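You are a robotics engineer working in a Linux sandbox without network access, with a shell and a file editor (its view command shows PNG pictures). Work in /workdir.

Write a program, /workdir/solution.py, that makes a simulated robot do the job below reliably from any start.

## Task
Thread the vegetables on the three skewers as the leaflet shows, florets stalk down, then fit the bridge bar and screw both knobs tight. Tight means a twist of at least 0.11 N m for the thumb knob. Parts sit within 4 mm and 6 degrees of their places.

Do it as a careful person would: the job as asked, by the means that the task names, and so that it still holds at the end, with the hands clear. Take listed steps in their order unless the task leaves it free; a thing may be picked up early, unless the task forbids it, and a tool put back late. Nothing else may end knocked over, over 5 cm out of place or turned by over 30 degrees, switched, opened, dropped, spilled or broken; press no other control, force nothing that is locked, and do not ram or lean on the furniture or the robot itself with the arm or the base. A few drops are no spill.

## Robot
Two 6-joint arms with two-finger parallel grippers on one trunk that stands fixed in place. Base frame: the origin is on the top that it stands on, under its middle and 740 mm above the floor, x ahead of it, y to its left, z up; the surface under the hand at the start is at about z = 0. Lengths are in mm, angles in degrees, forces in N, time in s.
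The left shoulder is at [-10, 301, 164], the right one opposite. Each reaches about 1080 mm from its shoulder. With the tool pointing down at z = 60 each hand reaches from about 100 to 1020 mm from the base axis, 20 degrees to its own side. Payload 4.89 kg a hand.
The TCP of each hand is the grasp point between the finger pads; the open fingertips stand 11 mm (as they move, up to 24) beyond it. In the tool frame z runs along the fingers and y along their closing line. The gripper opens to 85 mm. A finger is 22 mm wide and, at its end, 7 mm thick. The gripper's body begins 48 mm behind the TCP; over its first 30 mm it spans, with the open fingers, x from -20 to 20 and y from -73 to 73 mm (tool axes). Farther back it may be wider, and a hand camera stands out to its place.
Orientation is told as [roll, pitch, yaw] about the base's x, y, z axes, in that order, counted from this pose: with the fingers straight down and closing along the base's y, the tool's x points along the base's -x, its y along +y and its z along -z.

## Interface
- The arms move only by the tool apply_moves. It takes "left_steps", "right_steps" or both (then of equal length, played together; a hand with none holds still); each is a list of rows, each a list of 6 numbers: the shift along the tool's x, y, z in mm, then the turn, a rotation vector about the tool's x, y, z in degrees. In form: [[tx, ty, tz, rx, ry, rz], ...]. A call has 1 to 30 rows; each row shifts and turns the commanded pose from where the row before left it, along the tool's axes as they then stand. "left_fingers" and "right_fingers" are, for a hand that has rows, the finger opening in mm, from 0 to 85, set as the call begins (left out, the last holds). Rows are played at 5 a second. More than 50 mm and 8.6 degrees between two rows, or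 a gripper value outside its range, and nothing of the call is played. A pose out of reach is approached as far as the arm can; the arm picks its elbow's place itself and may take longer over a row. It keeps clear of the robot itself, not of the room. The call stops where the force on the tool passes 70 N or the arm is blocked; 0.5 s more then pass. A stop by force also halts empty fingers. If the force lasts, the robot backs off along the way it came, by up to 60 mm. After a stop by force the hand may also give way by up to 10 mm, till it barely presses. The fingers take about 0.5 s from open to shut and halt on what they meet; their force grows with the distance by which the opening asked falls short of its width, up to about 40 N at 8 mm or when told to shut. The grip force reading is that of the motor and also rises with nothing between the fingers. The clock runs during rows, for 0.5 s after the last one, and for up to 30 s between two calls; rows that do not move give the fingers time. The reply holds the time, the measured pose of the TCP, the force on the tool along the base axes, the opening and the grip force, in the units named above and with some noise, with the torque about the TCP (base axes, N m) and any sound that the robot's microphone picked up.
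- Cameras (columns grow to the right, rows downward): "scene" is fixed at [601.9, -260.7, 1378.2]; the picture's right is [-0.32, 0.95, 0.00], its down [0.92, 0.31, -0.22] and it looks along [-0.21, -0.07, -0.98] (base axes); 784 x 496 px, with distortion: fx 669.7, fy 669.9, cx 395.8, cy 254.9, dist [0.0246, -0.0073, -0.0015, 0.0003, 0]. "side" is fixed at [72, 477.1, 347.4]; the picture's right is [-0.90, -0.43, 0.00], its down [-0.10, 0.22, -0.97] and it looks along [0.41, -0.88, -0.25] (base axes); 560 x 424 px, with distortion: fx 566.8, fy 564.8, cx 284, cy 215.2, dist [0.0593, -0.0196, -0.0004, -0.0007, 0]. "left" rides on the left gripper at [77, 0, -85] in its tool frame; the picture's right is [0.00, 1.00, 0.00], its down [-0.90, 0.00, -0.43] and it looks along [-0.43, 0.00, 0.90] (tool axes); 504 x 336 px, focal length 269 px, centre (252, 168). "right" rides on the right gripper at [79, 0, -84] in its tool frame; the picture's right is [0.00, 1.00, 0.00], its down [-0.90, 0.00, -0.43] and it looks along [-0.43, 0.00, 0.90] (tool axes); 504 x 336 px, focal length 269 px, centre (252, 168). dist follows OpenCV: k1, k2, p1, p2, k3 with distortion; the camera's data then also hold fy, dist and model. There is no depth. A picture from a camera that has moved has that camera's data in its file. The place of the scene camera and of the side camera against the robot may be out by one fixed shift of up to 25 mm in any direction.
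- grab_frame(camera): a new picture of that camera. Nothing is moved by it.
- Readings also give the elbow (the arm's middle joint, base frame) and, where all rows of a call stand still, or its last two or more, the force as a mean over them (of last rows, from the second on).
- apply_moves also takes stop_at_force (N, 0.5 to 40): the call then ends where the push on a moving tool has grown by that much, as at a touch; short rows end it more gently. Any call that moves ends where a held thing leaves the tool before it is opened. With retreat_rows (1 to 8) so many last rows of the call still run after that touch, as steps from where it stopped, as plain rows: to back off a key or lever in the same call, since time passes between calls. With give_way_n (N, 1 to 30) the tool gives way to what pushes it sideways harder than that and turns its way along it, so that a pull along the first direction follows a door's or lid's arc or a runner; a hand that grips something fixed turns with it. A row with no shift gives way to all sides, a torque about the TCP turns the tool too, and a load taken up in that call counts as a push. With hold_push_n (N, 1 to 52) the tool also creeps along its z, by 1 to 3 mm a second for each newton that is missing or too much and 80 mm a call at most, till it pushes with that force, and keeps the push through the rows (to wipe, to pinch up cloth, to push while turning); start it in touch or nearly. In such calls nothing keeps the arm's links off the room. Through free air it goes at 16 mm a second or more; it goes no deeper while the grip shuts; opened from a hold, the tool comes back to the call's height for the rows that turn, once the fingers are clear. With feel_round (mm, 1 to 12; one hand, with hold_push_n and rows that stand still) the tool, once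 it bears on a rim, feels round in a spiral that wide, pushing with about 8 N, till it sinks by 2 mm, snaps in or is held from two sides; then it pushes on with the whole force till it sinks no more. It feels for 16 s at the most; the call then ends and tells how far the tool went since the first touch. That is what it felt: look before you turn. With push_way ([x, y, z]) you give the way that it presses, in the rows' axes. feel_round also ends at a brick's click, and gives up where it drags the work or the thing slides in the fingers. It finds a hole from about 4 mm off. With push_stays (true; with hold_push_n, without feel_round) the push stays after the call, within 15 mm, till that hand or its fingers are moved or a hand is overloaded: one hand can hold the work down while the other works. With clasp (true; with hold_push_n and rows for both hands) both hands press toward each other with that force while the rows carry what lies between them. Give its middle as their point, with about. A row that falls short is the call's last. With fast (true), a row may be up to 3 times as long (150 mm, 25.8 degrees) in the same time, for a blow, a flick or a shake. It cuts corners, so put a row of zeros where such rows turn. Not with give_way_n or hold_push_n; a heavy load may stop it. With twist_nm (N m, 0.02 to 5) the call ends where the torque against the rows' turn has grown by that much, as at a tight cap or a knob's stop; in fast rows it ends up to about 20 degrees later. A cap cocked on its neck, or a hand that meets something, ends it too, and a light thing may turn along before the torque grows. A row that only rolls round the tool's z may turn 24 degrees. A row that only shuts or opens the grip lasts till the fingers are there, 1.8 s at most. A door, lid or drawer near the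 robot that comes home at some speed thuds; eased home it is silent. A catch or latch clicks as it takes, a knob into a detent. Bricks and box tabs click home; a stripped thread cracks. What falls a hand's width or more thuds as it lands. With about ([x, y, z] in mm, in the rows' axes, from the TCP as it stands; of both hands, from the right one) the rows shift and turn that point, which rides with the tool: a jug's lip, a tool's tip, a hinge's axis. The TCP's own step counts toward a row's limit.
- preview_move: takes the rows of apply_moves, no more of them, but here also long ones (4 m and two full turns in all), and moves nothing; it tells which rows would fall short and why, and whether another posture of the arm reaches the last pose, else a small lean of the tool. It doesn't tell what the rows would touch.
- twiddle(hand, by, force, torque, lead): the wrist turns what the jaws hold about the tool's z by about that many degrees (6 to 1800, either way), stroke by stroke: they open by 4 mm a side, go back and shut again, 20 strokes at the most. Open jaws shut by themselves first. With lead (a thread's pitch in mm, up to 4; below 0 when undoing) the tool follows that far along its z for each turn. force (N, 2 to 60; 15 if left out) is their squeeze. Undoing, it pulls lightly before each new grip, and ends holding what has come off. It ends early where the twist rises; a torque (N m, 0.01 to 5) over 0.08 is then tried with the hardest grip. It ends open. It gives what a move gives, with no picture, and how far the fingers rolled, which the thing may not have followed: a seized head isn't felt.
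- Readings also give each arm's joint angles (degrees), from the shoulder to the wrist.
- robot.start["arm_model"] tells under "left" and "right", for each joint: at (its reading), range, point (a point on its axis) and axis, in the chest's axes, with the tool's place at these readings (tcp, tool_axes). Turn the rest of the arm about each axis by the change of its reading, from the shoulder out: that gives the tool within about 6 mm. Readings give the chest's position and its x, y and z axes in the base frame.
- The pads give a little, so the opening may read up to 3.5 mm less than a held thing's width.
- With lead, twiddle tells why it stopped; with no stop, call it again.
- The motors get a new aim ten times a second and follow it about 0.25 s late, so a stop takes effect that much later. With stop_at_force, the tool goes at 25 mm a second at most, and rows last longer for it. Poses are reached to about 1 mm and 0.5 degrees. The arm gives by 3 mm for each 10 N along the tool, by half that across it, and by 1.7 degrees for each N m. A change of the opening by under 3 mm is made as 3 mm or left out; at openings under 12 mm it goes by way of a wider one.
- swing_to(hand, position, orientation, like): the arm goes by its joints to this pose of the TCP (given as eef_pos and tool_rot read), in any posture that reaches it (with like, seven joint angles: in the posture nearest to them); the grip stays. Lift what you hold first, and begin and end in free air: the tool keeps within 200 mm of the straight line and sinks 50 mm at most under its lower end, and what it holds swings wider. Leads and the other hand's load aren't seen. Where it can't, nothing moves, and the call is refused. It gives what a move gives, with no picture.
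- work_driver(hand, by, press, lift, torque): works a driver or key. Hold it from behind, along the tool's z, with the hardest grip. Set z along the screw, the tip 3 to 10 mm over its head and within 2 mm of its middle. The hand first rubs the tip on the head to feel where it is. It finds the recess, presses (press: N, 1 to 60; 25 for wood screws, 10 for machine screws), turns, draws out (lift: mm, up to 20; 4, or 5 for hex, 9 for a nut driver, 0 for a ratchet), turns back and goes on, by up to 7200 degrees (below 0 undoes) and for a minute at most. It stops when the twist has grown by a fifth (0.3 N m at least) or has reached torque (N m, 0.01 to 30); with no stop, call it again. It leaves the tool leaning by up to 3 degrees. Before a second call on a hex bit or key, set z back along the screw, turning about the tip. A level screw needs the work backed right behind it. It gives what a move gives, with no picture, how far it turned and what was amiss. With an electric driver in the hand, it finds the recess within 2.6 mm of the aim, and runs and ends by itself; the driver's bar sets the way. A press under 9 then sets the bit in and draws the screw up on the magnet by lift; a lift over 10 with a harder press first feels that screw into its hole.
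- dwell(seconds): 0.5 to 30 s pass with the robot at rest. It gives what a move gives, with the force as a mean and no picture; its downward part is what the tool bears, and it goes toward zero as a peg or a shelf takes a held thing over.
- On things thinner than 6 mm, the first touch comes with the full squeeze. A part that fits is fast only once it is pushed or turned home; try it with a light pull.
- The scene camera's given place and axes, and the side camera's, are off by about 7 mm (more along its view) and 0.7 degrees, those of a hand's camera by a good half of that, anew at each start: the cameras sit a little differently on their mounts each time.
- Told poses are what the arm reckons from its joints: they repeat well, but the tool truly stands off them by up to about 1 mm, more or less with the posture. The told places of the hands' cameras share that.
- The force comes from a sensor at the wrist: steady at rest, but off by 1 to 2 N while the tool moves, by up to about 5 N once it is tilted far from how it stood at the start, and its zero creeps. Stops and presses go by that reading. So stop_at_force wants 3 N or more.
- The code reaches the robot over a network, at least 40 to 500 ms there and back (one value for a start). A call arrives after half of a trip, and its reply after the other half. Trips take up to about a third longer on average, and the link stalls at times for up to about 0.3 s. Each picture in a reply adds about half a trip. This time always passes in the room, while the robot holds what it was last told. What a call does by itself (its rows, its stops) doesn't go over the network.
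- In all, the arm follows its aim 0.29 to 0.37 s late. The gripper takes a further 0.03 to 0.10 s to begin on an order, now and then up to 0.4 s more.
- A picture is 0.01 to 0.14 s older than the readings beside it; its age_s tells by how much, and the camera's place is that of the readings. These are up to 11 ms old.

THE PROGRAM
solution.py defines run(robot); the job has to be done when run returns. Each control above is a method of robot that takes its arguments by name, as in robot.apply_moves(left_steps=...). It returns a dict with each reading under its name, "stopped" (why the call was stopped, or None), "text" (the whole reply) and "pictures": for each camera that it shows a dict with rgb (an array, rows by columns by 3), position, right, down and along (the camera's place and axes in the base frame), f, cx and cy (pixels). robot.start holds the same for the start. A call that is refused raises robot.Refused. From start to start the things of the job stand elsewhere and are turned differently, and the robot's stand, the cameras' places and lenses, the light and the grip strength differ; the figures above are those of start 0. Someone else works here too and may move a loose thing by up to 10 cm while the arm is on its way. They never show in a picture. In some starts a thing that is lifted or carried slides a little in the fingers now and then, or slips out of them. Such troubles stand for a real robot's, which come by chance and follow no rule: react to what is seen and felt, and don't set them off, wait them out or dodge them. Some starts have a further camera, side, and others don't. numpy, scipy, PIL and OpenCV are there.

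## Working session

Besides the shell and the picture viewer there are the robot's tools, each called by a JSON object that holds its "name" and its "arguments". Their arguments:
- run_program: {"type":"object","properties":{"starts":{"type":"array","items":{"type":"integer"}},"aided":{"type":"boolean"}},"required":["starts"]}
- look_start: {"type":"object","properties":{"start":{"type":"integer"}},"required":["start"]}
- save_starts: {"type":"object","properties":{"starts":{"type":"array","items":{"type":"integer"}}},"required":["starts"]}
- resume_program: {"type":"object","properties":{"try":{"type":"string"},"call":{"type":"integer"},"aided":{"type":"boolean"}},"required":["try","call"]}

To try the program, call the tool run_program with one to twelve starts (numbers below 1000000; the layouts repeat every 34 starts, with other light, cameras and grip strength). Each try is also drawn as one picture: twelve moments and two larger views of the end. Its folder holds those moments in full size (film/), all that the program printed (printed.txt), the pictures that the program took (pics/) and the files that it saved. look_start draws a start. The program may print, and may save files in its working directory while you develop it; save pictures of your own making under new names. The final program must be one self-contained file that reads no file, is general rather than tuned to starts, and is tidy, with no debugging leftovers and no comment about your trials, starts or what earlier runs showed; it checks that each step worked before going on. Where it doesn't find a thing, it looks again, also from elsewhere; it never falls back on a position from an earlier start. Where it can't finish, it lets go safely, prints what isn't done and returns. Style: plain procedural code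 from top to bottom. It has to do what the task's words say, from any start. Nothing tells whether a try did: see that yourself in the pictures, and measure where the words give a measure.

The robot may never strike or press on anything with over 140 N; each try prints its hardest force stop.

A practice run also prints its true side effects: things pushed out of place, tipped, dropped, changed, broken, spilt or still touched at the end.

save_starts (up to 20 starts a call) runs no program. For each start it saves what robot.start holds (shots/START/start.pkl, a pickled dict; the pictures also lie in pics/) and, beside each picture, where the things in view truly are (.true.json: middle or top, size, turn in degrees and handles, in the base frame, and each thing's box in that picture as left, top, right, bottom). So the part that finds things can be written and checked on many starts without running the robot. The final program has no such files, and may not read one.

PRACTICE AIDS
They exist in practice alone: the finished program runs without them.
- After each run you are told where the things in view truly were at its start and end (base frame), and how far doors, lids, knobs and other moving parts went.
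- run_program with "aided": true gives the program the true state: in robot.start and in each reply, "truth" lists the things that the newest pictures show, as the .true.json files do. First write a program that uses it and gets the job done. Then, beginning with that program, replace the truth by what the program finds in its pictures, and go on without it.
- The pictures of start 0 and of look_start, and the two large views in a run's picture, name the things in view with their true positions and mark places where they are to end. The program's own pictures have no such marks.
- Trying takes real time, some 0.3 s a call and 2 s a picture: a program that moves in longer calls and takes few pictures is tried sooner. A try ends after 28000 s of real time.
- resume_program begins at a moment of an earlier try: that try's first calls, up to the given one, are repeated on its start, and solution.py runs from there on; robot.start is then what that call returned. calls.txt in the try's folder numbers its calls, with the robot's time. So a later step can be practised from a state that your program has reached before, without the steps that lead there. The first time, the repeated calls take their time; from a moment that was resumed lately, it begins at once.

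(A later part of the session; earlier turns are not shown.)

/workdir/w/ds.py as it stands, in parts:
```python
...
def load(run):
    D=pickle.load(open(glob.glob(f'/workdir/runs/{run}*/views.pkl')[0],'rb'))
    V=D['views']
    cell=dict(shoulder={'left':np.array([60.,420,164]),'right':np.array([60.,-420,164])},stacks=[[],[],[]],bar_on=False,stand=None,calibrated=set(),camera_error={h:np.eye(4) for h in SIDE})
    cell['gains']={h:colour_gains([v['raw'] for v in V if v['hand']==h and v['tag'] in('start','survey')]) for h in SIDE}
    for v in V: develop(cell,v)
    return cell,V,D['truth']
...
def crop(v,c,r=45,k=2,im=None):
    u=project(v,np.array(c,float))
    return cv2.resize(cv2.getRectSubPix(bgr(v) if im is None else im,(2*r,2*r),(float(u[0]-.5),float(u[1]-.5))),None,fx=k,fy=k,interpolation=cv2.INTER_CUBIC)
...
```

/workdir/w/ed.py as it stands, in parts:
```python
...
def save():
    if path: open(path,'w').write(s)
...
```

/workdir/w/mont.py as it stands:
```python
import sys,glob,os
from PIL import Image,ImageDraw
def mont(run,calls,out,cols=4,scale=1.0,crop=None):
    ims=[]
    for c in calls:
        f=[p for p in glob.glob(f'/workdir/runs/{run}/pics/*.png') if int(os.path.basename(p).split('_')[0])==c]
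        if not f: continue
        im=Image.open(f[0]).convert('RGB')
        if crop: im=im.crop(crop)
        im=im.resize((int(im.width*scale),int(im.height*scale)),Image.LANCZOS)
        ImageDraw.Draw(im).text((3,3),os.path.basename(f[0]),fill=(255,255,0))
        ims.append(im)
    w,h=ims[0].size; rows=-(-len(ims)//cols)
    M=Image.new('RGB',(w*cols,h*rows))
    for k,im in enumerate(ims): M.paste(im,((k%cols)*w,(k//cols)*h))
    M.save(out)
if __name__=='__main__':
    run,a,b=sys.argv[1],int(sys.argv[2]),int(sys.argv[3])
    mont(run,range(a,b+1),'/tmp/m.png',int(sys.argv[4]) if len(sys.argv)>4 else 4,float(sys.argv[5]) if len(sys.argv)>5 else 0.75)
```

```bash
cd /workdir; cat src/b_arm.py
```

```text
# ---------------------------------------------------------------- the arms and what they must keep clear of

SIDE = {"left": -1, "right": 1}
OTHER = {"left": "right", "right": "left"}
UPPER_ARM, FOREARM, WRIST_OFFSET, WRIST_LINK, TOOL_LENGTH = 425.0, 392.0, 134.0, 100.0, 242.0
JOINT_LOW = np.array([-165.0, -90.0, 16.0, -60.0, 22.0, -171.0])
JOINT_HIGH = np.array([165.0, 108.0, 161.0, 265.0, 158.0, 171.0])
JOINT_SWEEP = np.array([10.0, 10.0, 8.0, 5.0, 4.0, 1.5])
PARKED = {"left": np.array([-15.0, -15.0, 95.0, 80.0, 90.0, 0.0]),
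          "right": np.array([75.0, 0.0, 40.0, 40.0, 90.0, 0.0])}
PALM = -48.0
HAND_MARGINS = (0.0, 8.0, 29.0, 4.0, 4.0, 4.0)
ARM_FOOT = (100.0, 70.0)
MAST = [((0, 0, 0), (0, 0, 90), 50), ((65, 0, 112), (-115, 0, 112), 40), ((5, 0, 115), (-250, 0, 1050), 30)]


def fingertip(opening):
    """How far the fingertips stand beyond the TCP."""
    return np.sqrt(57.5 ** 2 - (opening / 2 - 5.5) ** 2) - 33.0


def arm_links(cell, hand, joints):
    """The tool's poses, and the links as (end, end, radius), for rows of joint angles."""
    q, side = np.radians(np.atleast_2d(joints)), SIDE[hand]
    swing = side * q[:, 0]
    ahead = np.stack([np.cos(swing), np.sin(swing), 0 * swing], 1)
    across = side * np.cross(UP, ahead)
    pitch = q[:, 1] + q[:, 2] - q[:, 3]
    upper, fore, link = [np.sin(a)[:, None] * ahead + np.cos(a)[:, None] * UP
                         for a in (q[:, 1], q[:, 1] + q[:, 2], pitch + np.pi / 2)]
    shoulder = cell["shoulder"][hand] + 0 * ahead
    elbow = shoulder + UPPER_ARM * upper
    wrist1 = elbow + FOREARM * fore
    wrist2 = wrist1 + WRIST_OFFSET * across
    wrist3 = wrist2 + WRIST_LINK * link
    bend = np.stack([pitch, -side * (q[:, 4] - np.pi / 2), -side * q[:, 5]], 1)
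    axes = (Rotation.from_rotvec(swing[:, None] * UP) * Rotation.from_euler("YXZ", bend)).as_matrix() @ TOOL_DOWN
    along = axes[:, :, 2]
    links = [(shoulder - 130 * UP, shoulder + 30 * UP, 64), (shoulder, shoulder + 168 * across, 64),
             (shoulder + 138 * across, elbow + 138 * across, 54), (elbow + 168 * across, elbow + 10 * across, 64),
             (elbow + 7 * across, wrist1 + 7 * across, 43), (wrist1 - 28 * across, wrist2, 43),
             (wrist2 - 33 * link, wrist3, 43), (wrist3 - 33 * along, wrist3 + 125 * along, 42)]
    return make_pose(wrist3 + TOOL_LENGTH * along, axes), links


def solve_joints(cell, hand, poses):
    """Joint angles for these tool poses, and which of the poses are in reach."""
    poses, side = np.reshape(poses, (-1, 4, 4)), SIDE[hand]
    wrist = poses[:, :3, 3] - TOOL_LENGTH * poses[:, :3, 2] - cell["shoulder"][hand]
    out = np.sqrt(np.maximum(wrist[:, 0] ** 2 + wrist[:, 1] ** 2 - WRIST_OFFSET ** 2, 0))
    swing = np.arctan2(wrist[:, 1], wrist[:, 0]) - side * np.arctan2(WRIST_OFFSET, out)
    m = Rotation.from_rotvec(-swing[:, None] * UP).as_matrix() @ poses[:, :3, :3] @ TOOL_DOWN
    pitch = np.arctan2(m[:, 0, 2], m[:, 2, 2])
    r, z = out - WRIST_LINK * np.cos(pitch), wrist[:, 2] + WRIST_LINK * np.sin(pitch)
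    elbow = np.arccos(np.clip((r * r + z * z - UPPER_ARM ** 2 - FOREARM ** 2) / (2 * UPPER_ARM * FOREARM), -1, 1))
    lift = np.arctan2(r, z) - np.arctan2(FOREARM * np.sin(elbow), UPPER_ARM + FOREARM * np.cos(elbow))
    q = np.degrees(np.stack([side * swing, lift, elbow, lift + elbow - pitch,
                             np.pi / 2 + side * np.arcsin(np.clip(m[:, 1, 2], -1, 1)),
                             -side * np.arctan2(m[:, 1, 0], m[:, 1, 1])], 1))
    return q, (out > 70) & np.all((q >= JOINT_LOW) & (q <= JOINT_HIGH), axis=1)


def hand_balls(opening):
    """Balls (x, y, z, radius) in the tool frame that cover the gripper; the fingers' come first."""
    y, tip = opening / 2, fingertip(opening)
    balls = [(x, s * (y + 6), tip - back, 6.5) for s in (-1, 1) for x in (-5, 5) for back in (6.5, 17, 28)]
    for s in (-1, 1):
        balls += [(0, s * (y + 9), tip - 44, 15), (0, s * (y + 22), tip - 52, 14), (0, s * 55, -82, 17),
                  (0, s * (y + 77) / 2, (tip - 134) / 2, 15), (0, s * (y + 20) / 2, (tip - 128) / 2, 21),
                  (0, s * 20, -76, 27), (-42, s * 9, -92, 18), (-42, s * 9, -112, 18)]
    return np.array(balls + [(81, 0, -99, 23), (52, 0, -114, 14)], float)


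def load_balls(kind, grip):
    """Balls in the tool frame that cover a held part."""
    if kind == "bar":
        middles, radius = [(x, 0, 0) for x in np.linspace(-72, 72, 9)], 13.0
    else:
        radius = min(HEIGHT[kind], 20.0) / 2 + 1
        ring = WIDTH[kind] / 2 - radius + 2
        middles = [(ring * np.cos(a), ring * np.sin(a), z) for a in np.arange(8) * np.pi / 4
                   for z in {radius - 1 - HEIGHT[kind] / 2, HEIGHT[kind] / 2 - radius + 1}]
    return np.c_[carry(grip, np.array(middles, float)), np.full(len(middles), radius)]


def rod_distance(points, end, other_end):
    along = np.asarray(other_end, float) - end
    offset = points - end
    share = np.clip(np.sum(offset * along, -1) / np.maximum(np.sum(along * along, -1), 1e-9), 0, 1)
    return np.linalg.norm(offset - share[..., None] * along, axis=-1)


def skewer_foot(stand, index):
    return carry(stand, np.array([[(index - 1) * SKEWER_PITCH, 0.0, 0.0]]))[0]


def stack_top(cell, index):
    return COLLAR_TOP + sum(HEIGHT[kind] for kind in cell["stacks"][index])


def room_distance(cell, points):
    """Distance from the walls, from the standing leaflets and from the mast."""
    x, y, z = np.moveaxis(points, -1, 0)
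    gap = np.minimum(cell["far_wall"] - x, y - cell["side_wall"])
    for front, low, high in cell["leaflets"]:
        beside = np.maximum(low - y, y - high)
        before = np.maximum((front - x) * 0.89 + z * 0.45, np.maximum(z - 270, front - x))
        under = np.minimum(np.minimum(-before - 10, z - 6), beside + 45)
        gap = np.minimum(gap, np.hypot(np.maximum(np.maximum(before, under), 0), np.maximum(beside, 0)))
    for end, other_end, radius in MAST:
        gap = np.minimum(gap, rod_distance(points, np.array(end), other_end) - radius)
    return gap


def stand_distance(cell, points, spare=None):
    """Distance from the stand and from what is threaded on it, but for the skewer that is worked on."""
    if cell["stand"] is None:
        return np.full(points.shape[:-1], np.inf)
    x, y, z = np.moveaxis((points - cell["stand"][:3, 3]) @ cell["stand"][:3, :3], -1, 0)
    outside = np.maximum(abs(x) - 101, abs(y) - 46)
    gap = np.hypot(outside, np.maximum(z - 10, 0)) - 4
    gap = np.where(outside < 0, np.minimum(gap, z - TRAY_FLOOR), gap)
    for index, stack in enumerate(cell["stacks"]):
        if index != spare:
            off = np.hypot(x - (index - 1) * SKEWER_PITCH, y)
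            skewer = (14.0, SKEWER_TOP + 8) if cell["bar_on"] else (3.5, SKEWER_TOP)
            for radius, height in (skewer, (23.0 if stack else 12.0, stack_top(cell, index))):
                gap = np.minimum(gap, np.hypot(np.maximum(off - radius, 0), np.maximum(z - height, 0)))
    return gap


def clearance(cell, hand, joints, opening, load=None, spare=None, floor=0.0):
    """For each row of joint angles, the least room that is left beyond the usual margins."""
    pose, links = arm_links(cell, hand, joints)
    balls = hand_balls(opening) if load is None else np.vstack([hand_balls(opening), load])
    points, radii = [carry(pose, balls[:, :3])], [balls[:, 3]]
    for (end, other_end, radius), count in zip(links[:0:-1], (6, 5, 6, 10, 5, 10, 4)):
        points.append(end[:, None] + np.linspace(0, 1, count)[:, None] * (other_end - end)[:, None])
        radii.append(np.full(count, radius + 5.0))
    points, radii = np.concatenate(points, 1), np.concatenate(radii)
    gap = np.minimum(room_distance(cell, points) - 6, stand_distance(cell, points, spare) - 2)
    gap = np.minimum(gap, points[..., 2] - floor)
    other_pose, other_links = arm_links(cell, OTHER[hand], joints_of(cell, OTHER[hand]))
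    hand_rod = (other_pose[:, :3, 3] - 30 * other_pose[:, :3, 2], other_pose[:, :3, 3] - 90 * other_pose[:, :3, 2], 95)
    is_hand = np.arange(len(radii)) < len(balls)
    others = itertools.zip_longest(other_links + [hand_rod], HAND_MARGINS, fillvalue=4.0)
    for (end, other_end, radius), margin in others:
        gap = np.minimum(gap, rod_distance(points, end[0], other_end[0]) - radius - 7 - margin * is_hand)
    own = [(slice(len(balls)), link, margin) for link, margin in zip(links, HAND_MARGINS)]
    own += [(slice(len(balls), len(balls) + 11), link, 4.0) for link in links[:3]]
    for some, (end, other_end, radius), margin in own + [(slice(len(balls) + 11, len(balls) + 27), links[0], 16.0)]:
        off = rod_distance(points[:, some], end[:, None], other_end[:, None])
        gap[:, some] = np.minimum(gap[:, some], off - radius - margin)
    for shoulder in cell["shoulder"].values():
        off = np.linalg.norm(points[..., :2] - shoulder[:2], axis=-1)
        gap = np.minimum(gap, np.hypot(np.maximum(off - ARM_FOOT[0], 0), np.maximum(points[..., 2] - ARM_FOOT[1], 0)))
    return np.min(gap - radii, axis=1)


def joint_line(start, end, step=12.0):
    count = max(1, int(np.ceil(np.linalg.norm((end - start) * JOINT_SWEEP) / step)))
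    return start + np.linspace(0, 1, count + 1)[:, None] * (end - start)


def shortest_free_chain(nodes, is_free):
    """The shortest chain of these postures from the first to the second whose every link is free, or None."""
    cost, checked = np.linalg.norm((nodes[:, None] - nodes) * JOINT_SWEEP, axis=2) + 60, set()
    for _ in range(500):
        before = csgraph.dijkstra(cost, indices=1, return_predecessors=True)[1]
        if before[0] < 0:
            break
        chain = [0]
        while chain[-1] != 1:
            chain.append(before[chain[-1]])
        for a, b in zip(chain, chain[1:]):
            if (a, b) not in checked and not is_free(nodes[a], nodes[b]):
                cost[a, b] = cost[b, a] = 0
                break
            checked.add((a, b))
        else:
            return list(nodes[chain])
    return None


def find_path(cell, hand, goal, opening, load=None):
    """Postures that lead from where the arm is to the goal through free air, or None. Near its ends the path
    may be as cramped as they are; elsewhere it keeps a wide margin if it can, else a narrow one."""
    ends = np.array([joints_of(cell, hand), goal])

    def room(joints):
        return clearance(cell, hand, joints, opening, load, floor=50.0)

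    def is_free(a, b):
        line = joint_line(a, b)
        wrist = arm_links(cell, hand, line)[1][7][0] - cell["shoulder"][hand]
        away = np.linalg.norm((line[:, None] - ends) * JOINT_SWEEP, axis=2)
        wanted = np.minimum(margin, np.min(end_room - 1.5 + 0.04 * away, axis=1))
        return np.hypot(wrist[:, 0], wrist[:, 1]).min() > 1.1 * WRIST_OFFSET and np.all(room(line) >= wanted)

    end_room, margin = room(ends), 14.0
    if is_free(*ends):
        return list(ends)
    ways_out = itertools.product((0, -60), (0, -25, 25), (40, 90, 160, 250))
    raised, reached = solve_joints(cell, hand, [shifted(arm_links(cell, hand, ends)[0], way) for way in ways_out])
    nodes = np.vstack([ends, raised[reached & (room(raised) > 5)]])
    dice = np.random.default_rng(0)
    for spread, margin in ((0.3, 14.0), (0.8, 14.0), (0.5, 6.0), (1.5, 6.0)):
        extra = ends[0] + dice.random((300, 6)) * (goal - ends[0])
        extra += spread * dice.normal(size=(300, 6)) * [25, 25, 25, 25, 15, 30]
        extra[:, 3] = extra[:, 1] + extra[:, 2] - spread * dice.normal(size=300) * 20
        extra = extra[np.all((extra > JOINT_LOW) & (extra < JOINT_HIGH), axis=1)]
        nodes = np.vstack([nodes, extra[room(extra) > 17][:40]])
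        chain = shortest_free_chain(nodes, is_free)
        if chain:
            return chain
    return None


def straight_line(start, end, step=45.0):
    spin = turn_between(start[:3, :3], end[:3, :3])
    shift = end[:3, 3] - start[:3, 3]
    count = max(1, int(np.ceil(max(np.linalg.norm(shift) / step, np.linalg.norm(spin) / 8.5))))
    share = np.arange(1, count + 1)[:, None] / count
    return make_pose(start[:3, 3] + share * shift, start[:3, :3] @ turn(share * spin))


# ---------------------------------------------------------------- moving

STILL = [0.0] * 6


def joints_of(cell, hand):
    return np.delete(cell["reading"][hand + "_joint angles"], 2).astype(float)


def as_if_parked(cell, hand):
    return dict(cell, reading=dict(cell["reading"], **{hand + "_joint angles": np.insert(PARKED[hand], 2, 0)}))


def feasible(cell, hand, poses, opening, load=None, spare=None, floor=0.0):
    """The room that is left at each of these tool poses; far below 0 where one is out of reach."""
    joints, reached = solve_joints(cell, hand, poses)
    room = np.full(len(joints), -999.0)
    if reached.any():
        room[reached] = clearance(cell, hand, joints[reached], opening, load, spare, floor)
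    return room.reshape(np.shape(poses)[:-2])


def way_to(cell, hand, poses):
    """About how far the arm has to sweep to each of these tool poses."""
    return np.linalg.norm((solve_joints(cell, hand, poses)[0] - joints_of(cell, hand)) * JOINT_SWEEP, axis=1)


def pose_of(cell, hand):
    return make_pose(cell["reading"][hand + "_eef_pos"], tool_axes(*cell["reading"][hand + "_tool_rot"]))


def opening_of(cell, hand):
    return cell["reading"][hand + "_gripper_width"]


def rows_along(start, poses):
    steps = np.linalg.inv(np.concatenate([[start], poses[:-1]])) @ poses
    return np.c_[steps[:, :3, 3], Rotation.from_matrix(steps[:, :3, :3]).as_rotvec(degrees=True)].tolist()


def play(cell, hand, rows, fingers=None, **options):
    """Plays the rows. Returns why they were stopped, or None."""
    if fingers is not None:
        options[hand + "_fingers"] = float(np.clip(fingers, 0, 85))
    for first in range(0, len(rows), 30):
        try:
            cell["reading"] = cell["robot"].apply_moves(**{hand + "_steps": rows[first:first + 30]}, **options)
        except cell["robot"].Refused as refusal:
            return str(refusal)
        if cell["reading"]["stopped"]:
            break
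    return cell["reading"]["stopped"]


def set_fingers(cell, hand, opening):
    play(cell, hand, [STILL] * 3, opening)


def move_straight(cell, hand, pose, step=45.0, **options):
    start = pose_of(cell, hand)
    return play(cell, hand, rows_along(start, straight_line(start, pose, step)) + [STILL] * 2, **options)


def lift(cell, hand, by, step=20.0):
    return move_straight(cell, hand, shifted(pose_of(cell, hand), by), step)


def path_poses(cell, hand, path):
    """The tool's poses along a chain of postures, each at most a row's length from the last."""
    fine = arm_links(cell, hand, np.vstack([joint_line(a, b, 1.5) for a, b in zip(path, path[1:])]))[0]
    steps = np.array(rows_along(fine[0], fine))
    length = np.cumsum(np.maximum(np.linalg.norm(steps[:, :3], axis=1) / 44,
                                  np.linalg.norm(steps[:, 3:], axis=1) / 7.4))
    marks = np.linspace(0, length[-1], max(1, int(np.ceil(length[-1]))) + 1)[1:]
    poses = [pose_of(cell, hand)]
    for pose in fine[np.minimum(np.searchsorted(length, marks), len(fine) - 1)]:
        poses += list(straight_line(poses[-1], pose, 49.0))
    return np.array(poses[1:])


def robot_agrees(cell, hand, poses):
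    """Asks the robot whether it can go through these poses without meeting itself."""
    keep = np.unique(np.linspace(0, len(poses) - 1, min(len(poses), 30)).round().astype(int))
    try:
        reply = cell["robot"].preview_move(**{hand + "_steps": rows_along(pose_of(cell, hand), poses[keep])})
    except cell["robot"].Refused:
        return True
    return "fall short" not in reply["text"]


def fingers_can_move(cell, hand, opening):
    """Whether the fingers have room to go to this opening where the hand is."""
    room = [clearance(cell, hand, joints_of(cell, hand), each)[0]
            for each in np.linspace(opening_of(cell, hand), opening, 5)]
    return min(room) > min(6.0, room[0] - 1)


def travel(cell, hand, goal, fingers=None, load=None, onward=None):
    """Takes the tool through free air to a pose. Returns whether it got there."""
    if fingers is not None:
        if not fingers_can_move(cell, hand, fingers):
            travel(cell, hand, shifted(pose_of(cell, hand), 60 * UP))
        if fingers < opening_of(cell, hand) - 10:
            set_fingers(cell, hand, fingers)
    joints, reached = solve_joints(cell, hand, goal)
    path = find_path(cell, hand, joints[0], max(opening_of(cell, hand), fingers or 0), load) if reached[0] else None
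    if path is None:
        return False
    poses = path_poses(cell, hand, path)
    if not robot_agrees(cell, hand, poses if onward is None else np.concatenate([poses, onward])):
        return False
    stopped = play(cell, hand, rows_along(pose_of(cell, hand), poses) + [STILL] * 2, fingers)
    return not stopped and np.linalg.norm(pose_of(cell, hand)[:3, 3] - goal[:3, 3]) < 8


def park(cell, hand):
    if np.abs(joints_of(cell, hand) - PARKED[hand]).max() < 4:
        return True
    return travel(cell, hand, arm_links(cell, hand, PARKED[hand])[0][0])
```

```bash
cd /workdir; cat src/c_view.py; cat w/build.sh; ls w | tr '\n' ' '; cat runs/047_start204/pics/635_left.json
```

```text
# ---------------------------------------------------------------- pictures

WOOD_TINT = np.array([0.22, -0.28])
BALL = unit(np.array([way for way in itertools.product((-1.0, 0.0, 1.0), repeat=3) if any(way)]))


def camera_pose(picture):
    axes = np.array([picture["right"], picture["down"], picture["along"]], float).T
    return make_pose(picture["position"], Rotation.from_matrix(axes).as_matrix())


def project(view, points):
    local = (points - view["eye"][:3, 3]) @ view["eye"][:3, :3]
    return view["f"] * local[..., :2] / np.maximum(local[..., 2:], 1.0) + view["middle"]


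def rays(view, pixels):
    flat = (np.asarray(pixels, float) - view["middle"]) / view["f"]
    return unit(np.concatenate([flat, np.ones_like(flat[..., :1])], -1)) @ view["eye"][:3, :3].T


def sample(image, pixels):
    """The image's values at these places, between the pixels too; 0 outside."""
    where = np.clip(pixels - 0.5, -10, 5000).astype(np.float32).reshape(-1, pixels.shape[-2], 2)
    values = cv2.remap(np.asarray(image, np.float32), where, None, cv2.INTER_LINEAR)
    return values.reshape(pixels.shape[:-1] + image.shape[2:])


def blot_out(mask, view, points):
    """Clears the pixels that a convex body with these corners hides."""
    points = np.asarray(points, float)
    points = points[(points - view["eye"][:3, 3]) @ view["eye"][:3, 2] > 15]
    if len(points) > 2:
        pixels = np.clip((project(view, points) - 0.5) * 16, -3e5, 3e5).round().astype(np.int32)
        cv2.fillConvexPoly(mask, cv2.convexHull(pixels), 0, shift=4)


def colour_gains(images):
    """Gains that make white neutral and give the table its usual brightness."""
    pixels = np.vstack([cv2.blur(image.astype(np.float32), (5, 5))[::3, ::3].reshape(-1, 3) for image in images])
    pixels = pixels[(pixels.max(1) > 60) & (pixels.max(1) < 245)] + 1
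    tint = np.log(pixels[:, ::2] / pixels[:, 1:2])
    counts = ndimage.gaussian_filter(np.histogram2d(*tint.T, bins=200, range=[[-1, 1], [-1, 1]])[0], 2.5)
    pairs = counts * np.roll(counts, -np.round(WOOD_TINT * 100).astype(int), (0, 1))
    white = (np.array(np.unravel_index(np.argmax(pairs), pairs.shape)) - 99.5) / 100
    wood = np.linalg.norm(tint - white - WOOD_TINT, axis=1) < 0.08
    return np.exp([-white[0], 0, -white[1]]) * 105 / np.median(pixels[wood, 1])


def clear_of_robot(view, rods, margin=5):
    """The pixels that neither the fingers nor these rods hide."""
    y, tip = view["opening"] / 2, fingertip(view["opening"])
    mask = np.ones(view["raw"].shape[:2], np.uint8)
    for side in (-1, 1):
        for wide, ys, zs in ((11, (0, 8), (0, -38)), (9, (0, 13), (-7, -38)), (16, (1, 34), (-38, -60))):
            corners = [(x, side * (y + b), tip + c) for x in (-wide, wide) for b in ys for c in zs]
            blot_out(mask, view, carry(view["tool"], np.array(corners)))
    for end, other_end, radius in rods:
        blot_out(mask, view, (np.linspace(end, other_end, 6)[:, None] + radius * BALL).reshape(-1, 3))
    return cv2.erode(mask, cv2.getStructuringElement(cv2.MORPH_ELLIPSE, (margin, margin)))


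def make_view(cell, hand, picture):
    """A hand camera's picture with even colours and with the camera's corrected place."""
    view = {"hand": hand, "raw": picture["rgb"], "told": camera_pose(picture), "f": picture["f"],
            "middle": np.array([picture["cx"], picture["cy"]]), "opening": opening_of(cell, hand),
            "tool": camera_pose(picture) @ np.linalg.inv(cell["mount"][hand]),
            "arms": [(end[0], other_end[0], radius) for arm in SIDE for end, other_end, radius
                     in arm_links(cell, arm, joints_of(cell, arm))[1][:4 if arm == hand else 8]]}
    develop(cell, view)
    return view


def ramp(values, zero, one):
    return np.clip((values - zero) / (one - zero), 0, 1)


def colour_maps(rgb, glare):
    """For each material, how much each pixel looks like it, from 0 to 1. In glare, all pale materials look alike."""
    soft = cv2.GaussianBlur(rgb, (0, 0), 0.8) + 4
    light = soft[..., 1]
    red, blue = [np.log(soft[..., k] / light) * (1 + 0.55 * ramp(light, 130, 235)) for k in (0, 2)]
    green = -red - 0.82 * blue
    plain = ramp(abs(green), 0.11, 0.06)
    yellow = ramp(blue, -0.4, -0.52) * ramp(light, 95, 115) * ramp(red, -0.1, -0.04)
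    maps = {"wood": plain * ramp(red, 0.08, 0.13) * ramp(light, 22, 32),
            "white": ramp(abs(green), 0.055, 0.03) * ramp(abs(red), 0.08, 0.05) * ramp(light, 60, 85),
            "tray": ramp(blue - red, 0.07, 0.16) * ramp(green, 0.3, 0.2) * ramp(green, -0.2, -0.12),
            "corn": (np.maximum(ramp(red, 0.1, 0.17), yellow) * ramp(red, 0.6, 0.48)
                     * ramp(green, 0.1, 0.2) * ramp(light, 32, 48)),
            "pale": ramp(abs(red), 0.17, 0.12) * ramp(green, 0.025, 0.06) * ramp(light, 45, 70),
            "peel": ramp(red, 0.22, 0.15) * ramp(red, -0.4, -0.25) * ramp(green, 0.09, 0.17) * ramp(light, 85, 60),
            "pepper": ramp(green, -0.25, -0.55) * ramp(blue, -0.55, -0.4),
            "knob": (ramp(light, 105, 75) * ramp(red, 0.15, 0.08)
                     * ramp(blue - red, 0.2, 0.13) * ramp(green, 0.15, 0.09)),
            "metal": ramp(abs(green), 0.1, 0.05) * ramp(abs(red), 0.12, 0.07) * ramp(light, 35, 55)}
    maps["flesh"] = maps["pale"] * ramp(green, 0.11, 0.16)
    maps["courgette"] = np.maximum(maps["peel"], maps["flesh"] * ramp(red + 0.13 * blue, 0.025, 0.005))
    maps["floret"] = maps["pale"] * ramp(green, 0.17, 0.12)
    maps["knob"] = np.maximum(maps["knob"], ramp(light, 45, 30) * ramp(abs(green), 0.25, 0.15))
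    maps["glare"] = 0.7 * glare * (1 - yellow)
    for name in ("pale", "flesh", "courgette", "floret"):
        maps[name] = np.maximum(maps[name], maps["glare"])
    return maps


def develop(cell, view):
    """Works out all that a view holds from its raw picture, by what is known of the camera by now."""
    hand = view["hand"]
    view["eye"] = view["told"] @ cell["camera_error"][hand]
    gains = cell["gains"][hand].astype(np.float32)
    view["rgb"] = np.minimum(view["raw"] * gains, 255 * gains.min())
    view["maps"] = colour_maps(view["rgb"], ramp(cv2.blur(view["rgb"][..., 1], (3, 3)) / gains.min(), 240, 250))
    view["tone"] = np.sqrt(cv2.GaussianBlur(view["raw"] * gains, (0, 0), 0.6))
    view["free"] = clear_of_robot(view, view["arms"] + MAST, 5 if hand in cell["calibrated"] else 25)


def look(cell, hand):
    return make_view(cell, hand, cell["robot"].grab_frame(camera=hand)["pictures"][hand])


def close_up(cell, hand):
    """A picture of something so near that only the fingers can hide it."""
    view = look(cell, hand)
    return dict(view, free=clear_of_robot(view, []))


def sight_is_free(cell, hand, joints, target):
    """For rows of joint angles: whether nothing big stands between the hand's camera and the target."""
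    pose, links = arm_links(cell, hand, joints)
    eye = (pose @ cell["mount"][hand])[:, :3, 3]
    line = target + np.linspace(0.12, 0.9, 12)[:, None] * (eye - target)[:, None]
    gap = room_distance(cell, line)
    if cell["stand"] is not None and np.linalg.norm(target - cell["stand"][:3, 3]) > 75:
        gap = np.minimum(gap, stand_distance(cell, line) + 6)
    for end, other_end, radius in links[:4] + arm_links(cell, OTHER[hand], joints_of(cell, OTHER[hand]))[1]:
        gap = np.minimum(gap, rod_distance(line, end[:, None], other_end[:, None]) - radius)
    return gap.min(axis=1) > 14


def viewpoints(cell, hand, target, away, earlier=(), slant=25.0):
    """Tool poses that show the target from a side other than the earlier views', the handiest first."""
    mount = cell["mount"][hand]
    axes = np.array([tool_axes(roll, pitch, yaw) for yaw in range(-180, 180, 20) for pitch in (-35, -18, 0, 22, 45)
                     for roll in (-25, 0, 25)])
    spots = unit(np.array([[x, y, 1.0] for x in (-0.4, 0, 0.4) for y in (-0.25, 0.0)])) * away
    ways = (axes @ mount[:3, :3] @ spots.T).transpose(0, 2, 1).reshape(-1, 3)
    off_middle = np.tile(np.linalg.norm(spots[:, :2], axis=1) / away, len(axes))
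    axes = np.repeat(axes, len(spots), axis=0)
    poses = make_pose(target - ways - axes @ mount[:3, 3], axes)
    joints, good = solve_joints(cell, hand, poses)
    steep = np.degrees(np.arccos(-ways[:, 2] / away))
    cost = (np.linalg.norm((joints - joints_of(cell, hand)) * JOINT_SWEEP, axis=1) / 25 + abs(steep - slant)
            + 15 * off_middle + 0.2 * np.degrees(np.arccos(np.clip(-axes[:, 2, 2], -1, 1))))
    for view in earlier:
        apart = np.degrees(np.arccos(np.clip(unit(ways) @ unit(target - view["eye"][:3, 3]), -1, 1)))
        cost += 2.5 * np.maximum(42 - apart, 0)
    order = np.array([k for k in np.argsort(cost) if good[k] and steep[k] < 58], int)
    for first in range(0, len(order), 400):
        some = order[first:first + 400]
        good = ((clearance(cell, hand, joints[some], 85.0, floor=52.0) > 5)
                & sight_is_free(cell, hand, joints[some], target))
        if good.any():
            return poses[some][good]
    return poses[:0]


def look_at(cell, hand, target, away, earlier=(), slant=25.0, fingers=85.0, load=None):
    """Takes a picture of the target from about so far away, or from farther where there is no room."""
    for farther in (0, 60, 140):
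        for pose in viewpoints(cell, hand, target, away + farther, earlier, slant)[:32:8]:
            if travel(cell, hand, pose, fingers, load):
                return look(cell, hand)
    return None


cd /workdir; if [ "$1" = final ]; then cat src/[a-y]_*.py > solution.py; else cat src/[a-y]_*.py w/z_dev.py $1 > solution.py; fi; python -m py_compile solution.py && wc -l solution.py
a.png b.png build.sh c.png c1.txt c2.txt cal_006_start20.pkl cal_006_start3.pkl cal_006_start6.pkl cam.py d.png dev_base.py dev_data.py dev_grip.py dev_phys.py ds.py e1.py ed.py final_1.py final_before_tidy.py kin0.py lib0.py mont.py o1.txt o2.txt picks_104.json picks_105.json picks_107.json picks_123.json picks_128.json picks_129.json picks_130.json picks_131.json picks_133.json picks_135.json picks_205.json picks_210.json picks_211.json picks_214.json picks_217.json picks_218.json picks_224.json picks_236.json plan2.txt prev2.pkl prev3.pkl src_v1 src_v2 src_v3 src_v4 src_v5 src_v6 src_v7 src_v8 stat.py t1.py t2.py t3.py t_cal.py t_cal2.py t_cross.py t_det.py t_exam.py t_pick.py t_plan.py t_plan2.py t_same.py t_tray.py t_tw.py truth.py x1.py x_data.py x_hard.py x_near.py x_prev.py x_resume.py x_torque.py x_torque2.py z_dev.py {"position": [186.4, -370.3, 115.1], "right": [-0.5879, 0.8089, -0.001], "down": [0.7298, 0.531, 0.4307], "along": [0.349, 0.2525, -0.9025], "f": 269.1, "cx": 252.0, "cy": 168.0, "age_s": 0.047}
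```

```bash
cd /workdir; cat w/z_dev.py; echo ------; cat w/x_resume.py; echo -----; cat w/ed.py; python3 - <<'E'
import json,numpy as np,glob,os
from scipy.spatial.transform import Rotation as R
for n in (570,574,578,631,635,657,662,684,688,712,716,741,745):
    f=glob.glob(f'/workdir/runs/047_start204/pics/{n}_*.json')[0]
    j=json.load(open(f))
    C=np.array([j['right'],j['down'],j['along']]).T
    M=np.array([[0,1,0],[-.9025,0,-.4307],[-.4307,0,.9025]]).T
    T=C@M.T
    p=np.array(j['position'])-T@np.array([78,0,-85])
    print(n,os.path.basename(f),p.round(0),'z',T[:,2].round(3),'lean',np.degrees(np.arccos(-T[2,2])).round(1),'y',T[:,1].round(2))
E
```

```text
# ======== DEV LOGGING (not part of the final program)
import pickle,time,functools
np.set_printoptions(precision=1,suppress=True,linewidth=200)
T0=time.time();LOG=dict(views=[],truth=None,notes=[]);STACK=[];CELL=[None];TRUTH=[None]
KIND={'corn':'corn','pepp':'pepper','cour':'courgette','core':'floret','thum':'knob','brid':'bar','roas':'stand'}
def _near(kind,p):
    c=[t for t in TRUTH[0] or [] if KIND.get(t['name'][:4])==kind]
    if not c: return ''
    t=min(c,key=lambda t:np.linalg.norm(np.array(t['centre'])-p));e=np.array(p)-t['centre']
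    return ' err %s true tilt %s yaw %s'%(e,t['tilt'],t['yaw'])
_LF=open('log.txt','w')
def _say(*a): print('%4d %4d'%(CELL[0]['reading']['t'],time.time()-T0),' '*len(STACK),*a,flush=True,file=_LF)
def look(cell,hand):
    r=cell['robot'].grab_frame(camera=hand);TRUTH[0]=r.get('truth')
    v=make_view(cell,hand,r['pictures'][hand])
    LOG['views'].append(dict({a:b for a,b in v.items() if a in('hand','raw','told','f','middle','tool','opening','arms')},tag='/'.join(STACK),all=r.get('truth'),t=cell['reading']['t'],
        stacks=[list(s) for s in cell['stacks']],stand=cell['stand'],hold=dict(cell['hold']) if cell['hold'] else None,job=LOG.get('job')))
    v['n']=len(LOG['views'])-1
    return v
def _wrap(name,after=None,before=None):
    f=globals()[name]
    def g(*a,**k):
        if before: before(*a,**k)
        STACK.append(name)
        try: r=f(*a,**k)
        finally: STACK.pop()
        if after:
            s=after(r,*a,**k)
            if s: _say(name,s)
        return r
    globals()[name]=g
def _p(P): return '%s tilt %.1f yaw %.1f'%(P[:3,3],tilt(P),heading(P))
def _g(G): return '%s askew %.1f'%(G[:3,3],np.degrees(np.arctan2(-G[0,2],-G[2,2])))
def _rd(cell,h): r=cell['reading'];return 'w %s %sN F %s'%(r[h+'_gripper_width'],r[h+'_grip_force'],r[h+'_wrist_force'])
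_wrap('survey',lambda r,cell,*a:'%s wall %s leaflets %s parts %s'%(r,cell['side_wall'],np.array(cell['leaflets']).round().tolist(),{k:sum(p['kind']==k for p in cell['parts']) for k in HEIGHT}))
_wrap('learn_camera',lambda r,cell,h:'%s %s %s %s'%(h,r,cell['camera_error'][h][:3,3],turn_between(np.eye(3),cell['camera_error'][h][:3,:3]).round(2).tolist()))
_wrap('fit_stand',lambda r,*a:LOG.setdefault('sc',[]).append(round(r[1],2)))
_wrap('measure_stand',lambda r,cell,v:str(LOG.pop('sc'))+('%s'%_p(cell['stand'])+_near('stand',cell['stand'][:3,3]+62*UP) if r else 'FAILED')+' v%s'%v[-1].get('n'))
_wrap('measure_part',lambda r,kind,rough,v:'%s %s score %.2f v%s'%(kind,_p(r[0]),r[1],[x.get('n') for x in v])+_near(kind,r[0][:3,3]))
_wrap('fit_part',lambda r,cell,kind,i:'' if r else 'FAILED',lambda cell,kind,i:(LOG.update(job=(kind,i)),_say('=== %s on %d'%(kind,i))))
_wrap('take',lambda r,cell,h,part,i,v:'%s %s %s'%(h,'ok '+_g(cell['hold']['grip']) if r else 'FAILED %s'%_p(part['pose']),_rd(cell,h)))
_wrap('examine',lambda r,cell,h,part:'' if r else 'NOT THERE %s'%part['pose'][:3,3])
_wrap('drag',lambda r,cell,h,part:'%s to %s'%(h,part['pose'][:3,3]))
_wrap('slide_seen',lambda r,cell,v:'%.1f of %d v%s'%(r,sum(len(e[0]) for e in cell['hold']['edges']),v['n'])+_near(cell['hold']['kind'],(v['tool']@cell['hold']['grip'])[:3,3]))
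_wrap('enter',lambda r,cell,i,spin,lo,pr:'%s spin %s aim %s %s'%(r,spin,LOG.pop('exp',''),' '.join(LOG.pop('pecks',[]))))
_wrap('seen_on_skewer',lambda r,cell,kind,i,v:'%s v%s'%(r,v.get('n'))+_near(kind,on_skewer(cell,i,seat_height(cell,kind,i))[:3,3]))
_wrap('put_down',lambda r,cell:'%s'%pose_of(cell,cell['hand'])[:3,3])
_wrap('look_round',lambda r,cell,kind,p:'%s'%[(q['pose'][:2,3].round().tolist(),round(float(q['score']),2),len(q['hands failed'])) for q in sorted(cell['parts'],key=lambda q:doubt(cell,q['pose'],q['score'])) if q['kind']==kind][:3])
_wrap('sight_skewer',lambda r,*a:'' if r else 'FAILED');_wrap('try_knob',lambda r,*a:'%s'%r);_wrap('shows_threaded');_wrap('peck');_wrap('expected_offset',lambda r,*a:LOG.update(exp=r));_wrap('slide_down')
def _yaws(cell,h):
    if not TRUTH[0]: return ''
    T=cell['robot'].grab_frame(camera=h).get('truth') or []
    return [(t['centre'][:2] if t['name'][0]=='r' else '',t['yaw']) for t in T if t['name'][:4] in('thum','roas')]
_wrap('twists',lambda r,cell,h:'4 %s %s'%(' '.join('%.2f'%x for x in r),_yaws(cell,h)))
_agrees=robot_agrees
def robot_agrees(cell,hand,poses):
    r=_agrees(cell,hand,poses)
    if not r: _say('refused',STACK[-1:],hand,poses[-1][:3,3])
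    return r
_play=play
def play(cell,hand,rows,fingers=None,**o):
    if STACK and STACK[-1]=='peck': d0=((pose_of(cell,hand)@cell['hold']['grip'])[:3,3]-skewer_foot(cell['stand'],LOG['job'][1]))@cell['stand'][:3,:3]
    r=_play(cell,hand,rows,fingers,**o)
    if STACK and STACK[-1]=='peck' and o.get('stop_at_force')==3.2:
        P=pose_of(cell,hand)@cell['hold']['grip'];i=LOG['job'][1];d=(P[:3,3]-skewer_foot(cell['stand'],i))
        LOG.setdefault('pecks',[]).append('(%.1f,%.1f)%.1f'%(d[0],d[1],SKEWER_TOP+HEIGHT[cell['hold']['kind']]/2-d[2]))
    elif STACK and STACK[-1]=='slide_down':
        if r: _say('down to',(pose_of(cell,hand)@cell['hold']['grip'])[:3,3],_rd(cell,hand),(r or '')[:60])
    elif r or STACK[-1:]==['drag']: _say('STOP',STACK[-1:],pose_of(cell,hand)[:3,3],_rd(cell,hand),(r or '')[:140])
    x=[(a,b) for a,b in cell['reading'].items() if not a.startswith(('left','right','chest','stopped')) and a not in('text','truth','pictures','t','head pan, tilt')]
    if x: _say('EXTRA',STACK[-1:],x)
    return r
_begin=begin
def begin(robot):
    cell=CELL[0]=_begin(robot);LOG['truth']=robot.start.get('truth')
    for v in cell['survey']: LOG['views'].append(dict({a:b for a,b in v.items() if a in('hand','raw','told','f','middle','tool','opening','arms')},tag='start'))
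    def f(_f=robot.twiddle,**k):
        r=_f(**k);h=k['hand'];_say('twiddle',r.get('fingers rolled'),r[h+'_eef_pos'],r[h+'_torque'],r['stopped'],r.get('heard',''));return r
    robot.twiddle=f
    return cell
_run=run
def run(robot):
    t0=time.time()
    try: _run(robot)
    finally:
        c=CELL[0];LOG['cell']={k:c[k] for k in c if k not in('robot','survey','chart')};LOG['cell']['reading']={k:v for k,v in c['reading'].items() if k not in('pictures',)}
        pickle.dump(LOG,open('views.pkl','wb'));print('real %d s cpu %d s'%(time.time()-t0,time.process_time()))
        
------


def revive(robot,run,upto=None):
    D=pickle.load(open('/workdir/runs/%s/views.pkl'%run,'rb'));cell=CELL[0]=D['cell'];V=D['views']
    cell.update(robot=robot,reading=robot.start,hold=None,hand=None)
    cell['survey']=[v for v in V[:24] if v['tag'] in('start','survey')]
    for v in cell['survey']: develop(cell,v)
    stacks,bar=cell['stacks'],cell['bar_on'];cell.update(stacks=[[],[],[]],bar_on=False)
    cell['chart']=top_view(cell,[v for v in cell['survey'] if v['tag']=='survey'])
    cell.update(stacks=stacks,bar_on=bar)
    for p in cell['parts']: p['hands failed']=[]
    return cell
-----
s=path=None
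def edit(p):
    global s,path
    save();path='/workdir/'+p;s=open(path).read()
def save():
    if path: open(path,'w').write(s)
def sub(a,b,new):
    global s
    i=s.index(a);j=s.index(b,i) if b else len(s)
    s=s[:i]+new+s[j:]
def rep(a,b):
    global s
    assert a in s,a
    s=s.replace(a,b)
import atexit;atexit.register(save)
570 570_left.json [ 160. -321.  100.] z [ 0.005 -0.021 -1.   ] lean 1.2 y [ 0.15 -0.99  0.02]
574 574_left.json [ 159. -322.   30.] z [ 0.002 -0.013 -1.   ] lean 0.7 y [ 0.14 -0.99  0.01]
578 578_left.json [ 363. -335.  182.] z [-0.003 -0.003 -1.   ] lean nan y [ 0.99  0.15 -0.  ]
631 631_left.json [ 249. -325.  100.] z [ 0.001 -0.001 -1.   ] lean 0.7 y [-0.58  0.81 -0.  ]
635 635_left.json [ 250. -325.   30.] z [ 0.001 -0.001 -1.   ] lean nan y [-0.59  0.81 -0.  ]
657 657_left.json [ 246. -388.   99.] z [ 0.003 -0.001 -1.   ] lean 0.6 y [0.26 0.97 0.  ]
662 662_left.json [ 247. -388.   27.] z [-0.001  0.009 -1.   ] lean nan y [0.26 0.97 0.01]
684 684_left.json [ 247. -381.  100.] z [-0.04   0.003 -0.999] lean 2.3 y [ 0.16  0.99 -0.  ]
688 688_left.json [ 247. -382.   27.] z [-0.044  0.013 -0.999] lean 2.6 y [0.17 0.99 0.  ]
712 712_left.json [ 236. -396.  102.] z [-0.405 -0.294 -0.866] lean 30.0 y [-0.59  0.81  0.  ]
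716 716_left.json [ 236. -397.   33.] z [-0.406 -0.294 -0.865] lean 30.1 y [-0.59  0.81  0.  ]
741 741_right.json [ 339. -109.   96.] z [-0.001  0.    -1.   ] lean 0.7 y [ 0.83 -0.55 -0.  ]
745 745_right.json [ 340. -109.   26.] z [-0.002 -0.    -1.   ] lean 0.2 y [ 0.83 -0.55 -0.  ]<stdin>:10: RuntimeWarning: invalid value encountered in arccos
```

```bash
cd /workdir; ls -d runs/*_start0 runs/*_start34 runs/*_start68 2>/dev/null; for d in $(ls -d runs/*_start0 | tail -2); do ls $d; grep -A22 "=== knob on 0" $d/log.txt | cut -c1-170; done; sed -n 563,640p runs/047_start204/calls.txt | awk '{printf "%s %s %s | ", $1,$2,substr($4,1,5)} END {print ""}'
```

```text
runs/005_start0
runs/030_start0
calls.txt
film
film.png
pics
printed.txt
shots.pkl
solution.py
calls.txt
film
film.png
log.txt
pics
printed.txt
solution.py
views.pkl
 873  870  === knob on 0
 891  883    measure_part knob [ 249.6 -325.1    8.5] tilt 0.0 yaw -4.3 score 0.85 v[118, 119] err [ 1.6 -0.1 -0.5] true tilt 0 yaw -152.0
 905  895   take left ok [-0.  -0.  17.7] askew -0.2 w 26.3 31.8N F [0.7, 0.2, -0.9]
 909  900    slide_seen 0.1 of 24 v122 err [ 1.3 -0.9 -0.2] true tilt 0 yaw 114.0
 909  900    measure_stand [0.96][ 353.9 -418.     0. ] tilt 0.0 yaw -100.7 err [ 0.9 -0.   0. ] true tilt 0 yaw -101.0 v122
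 916  924    slide_seen 0.2 of 24 v123 err [ 0.8 -0.8  0.3] true tilt 0 yaw 113.0
 916  924   enter True spin 0 aim [ 0.1 -0.2] (-0.2,0.1)5.8
 916 1208   twiddle 720.0 [364.7, -351.9, 143.3] [-0.02, 0.04, 0.0] None 
 967 1491   twiddle 720.0 [364.6, -352.0, 141.9] [0.01, 0.05, 0.01] None 
1021 1753   twiddle 720.0 [364.4, -351.7, 140.1] [0.0, 0.08, -0.01] None 
1075 1795   twiddle 6.0 [364.4, -351.6, 140.2] [-0.06, 0.02, 0.01] the twist at the wrist rose to the torque asked for 
1091 1797    seen_on_skewer True v124 err [ 2.1 -2.2  0.5] true tilt 0 yaw 97.0
1091 1797  === knob on 2
1099 1804    measure_part knob [ 160.7 -322.8    8.5] tilt 0.0 yaw -1.6 score 0.90 v[125, 126] err [ 0.7 -0.8 -0.5] true tilt 0 yaw 91.0
1113 1815   take left ok [-0.1 -0.  18.8] askew 0.3 w 26.6 39.0N F [0.9, 0.0, -0.7]
1120 1822    STOP ['put_down'] [329.5 -87.6  27.4] w 26.6 39.1N F [1.1, 0.0, 0.3] stopped in row 17 (left hand): the force on the tool changed by as much as was asked; th
1124 1825   put_down [329.4 -87.5  97.1]
1131 1830    measure_stand [0.83, 0.83][ 354.  -409.1    0. ] tilt 0.0 yaw -100.5 err [2.  6.9 0. ] true tilt 0 yaw -100.0 v130
1131 1830   look_round [([329.0, -87.0], 0.9, 0), ([281.0, 0.0], 0.67, 0), ([443.0, 30.0], 0.47, 0)]
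1147 1842    measure_part knob [330.  -87.4   8.5] tilt 0.0 yaw -38.6 score 0.83 v[131, 132] err [ 1.  -0.4 -0.5] true tilt 0 yaw 111.0
1161 1852   take right ok [-0.1 -0.  18. ] askew -0.1 w 26.3 39.2N F [0.1, 0.6, -1.2]
1166 1858    slide_seen 0.2 of 26 v135 err [-1.5 -0.8 -0.8] true tilt 0 yaw -130.0
1166 1858    measure_stand [0.94][ 352.6 -416.1   -0. ] tilt 0.0 yaw -100.4 err [ 0.6 -0.1  0. ] true tilt 0 yaw -100.0 v135
563 1032.3 apply | 564 1034.0 apply | 565 1034.1 grab_ | 566 1035.1 previ | 567 1037.2 apply | 568 1037.3 grab_ | 569 1037.4 previ | 570 1041.9 apply | 571 1042.0 grab_ | 572 1044.2 apply | 573 1044.3 previ | 574 1046.4 apply | 575 1046.4 grab_ | 576 1050.2 apply | 577 1051.7 apply | 578 1053.5 apply | 579 1053.6 grab_ | 580 1055.5 apply | 581 1055.7 previ | 582 1057.2 apply | 583 1061.1 apply | 584 1062.5 apply | 585 1064.4 apply | 586 1064.6 previ | 587 1067.4 apply | 588 1067.5 grab_ | 589 1067.7 previ | 590 1072.2 apply | 591 1072.2 grab_ | 592 1073.4 previ | 593 1075.0 apply | 594 1075.1 grab_ | 595 1075.3 previ | 596 1080.0 apply | 597 1080.0 grab_ | 598 1082.2 apply | 599 1082.2 previ | 600 1083.5 apply | 601 1083.6 grab_ | 602 1087.4 apply | 603 1088.8 apply | 604 1090.7 apply | 605 1090.8 grab_ | 606 1092.7 apply | 607 1092.9 previ | 608 1094.2 apply | 609 1098.2 apply | 610 1099.7 apply | 611 1101.6 apply | 612 1101.7 previ | 613 1103.6 apply | 614 1103.7 grab_ | 615 1103.8 previ | 616 1108.3 apply | 617 1108.4 grab_ | 618 1109.6 previ | 619 1111.2 apply | 620 1111.3 grab_ | 621 1111.5 previ | 622 1116.2 apply | 623 1116.2 grab_ | 624 1118.4 apply | 625 1118.5 previ | 626 1120.0 apply | 627 1120.0 grab_ | 628 1123.8 apply | 629 1125.3 apply | 630 1127.1 apply | 631 1127.2 grab_ | 632 1129.1 apply | 633 1129.3 previ | 634 1130.8 apply | 635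 1133.4 apply | 636 1134.9 apply | 637 1136.8 apply | 638 1136.9 previ | 639 1138.5 apply | 640 1138.6 grab_ | grep: runs/005_start0/log.txt: No such file or directory
```

```bash
cd /workdir; python3 - <<'E'
from PIL import Image,ImageDraw
import numpy as np,glob
L=[(677,246,166),(680,247,162),(697,231,160),(700,245,193),(704,364,95),(707,131,167),(712,245,213),(716,240,230),(725,256,169),(733,256,168),(736,250,163),(745,252,222)]
M=Image.new('RGB',(6*250,2*250))
for k,(n,x,y) in enumerate(L):
    f=glob.glob(f'runs/047_start204/pics/{n}_*.png')[0]
    a=np.array(Image.open(f).convert('RGB').crop((x-36,y-36,x+36,y+36))).astype(float)
    im=Image.fromarray(np.clip((a/255)**0.6*300,0,255).astype('uint8')).resize((250,250),Image.BICUBIC)
    ImageDraw.Draw(im).text((3,3),str(n),fill=(255,255,0))
    M.paste(im,((k%6)*250,(k//6)*250))
M.save('/tmp/m2.png')
E
ls runs/046_start234; wc -l runs/046_start234/calls.txt; ls runs/046_start234/pics | grep png | sort -n | tail -70 | tr '\n' ' '
```

```text
pics
printed.txt
solution.py
860_right.png 878_right.png 881_right.png 886_left.png 889_left.png 894_left.png 898_left.png 907_left.png 910_left.png 913_left.png 916_left.png 919_left.png 922_left.png 925_left.png 928_left.png 931_left.png 936_right.png 939_right.png 943_right.png 948_left.png 951_left.png 955_left.png 959_left.png 963_left.png 971_left.png 975_left.png 980_right.png 983_right.png 988_right.png 992_right.png 996_right.png 1000_right.png 1003_right.png 1007_right.png 1011_right.png 1015_right.png 1019_right.png 1027_right.png 1030_right.png 1033_right.png 1036_right.png 1039_right.png 1043_right.png 1046_right.png 1057_right.png 1060_right.png 1063_right.png 1066_right.png 1069_right.png 1072_right.png 1075_right.png 1078_right.png 1081_right.png 1084_right.png 1087_right.png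 1090_right.png 1094_right.png 1097_right.png 1102_left.png 1105_left.png 1108_left.png 1111_left.png 1114_left.png 1117_left.png 1120_left.png 1123_left.png 1126_left.png 1131_right.png 1134_right.png 1137_right.png wc: runs/046_start234/calls.txt: No such file or directory
```

View /tmp/m2.png

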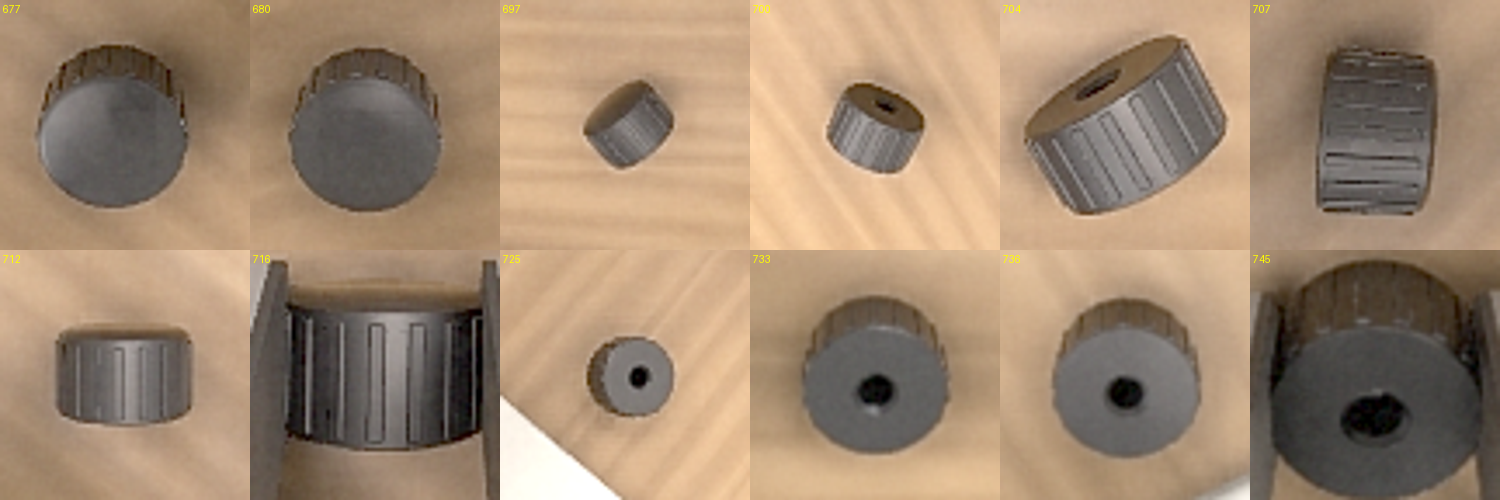

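```bash
cd /workdir; ls runs/046_start234/pics | grep png | sort -n | awk -F_ '$1>=700 && $1<=860' | tr '\n' ' '; python3 w/mont.py 046_start234 878 1046 7 0.44
```

```text
702_left.png 705_left.png 708_left.png 713_right.png 716_right.png 719_right.png 724_right.png 727_right.png 737_right.png 740_right.png 743_right.png 746_right.png 755_right.png 759_right.png 762_right.png 765_right.png 775_right.png 778_right.png 781_right.png 784_right.png 793_right.png 797_right.png 801_right.png 804_right.png 814_right.png 817_right.png 820_right.png 823_right.png 832_right.png 835_right.png 838_right.png 841_right.png 851_right.png 854_right.png 857_right.png 860_right.png 
```

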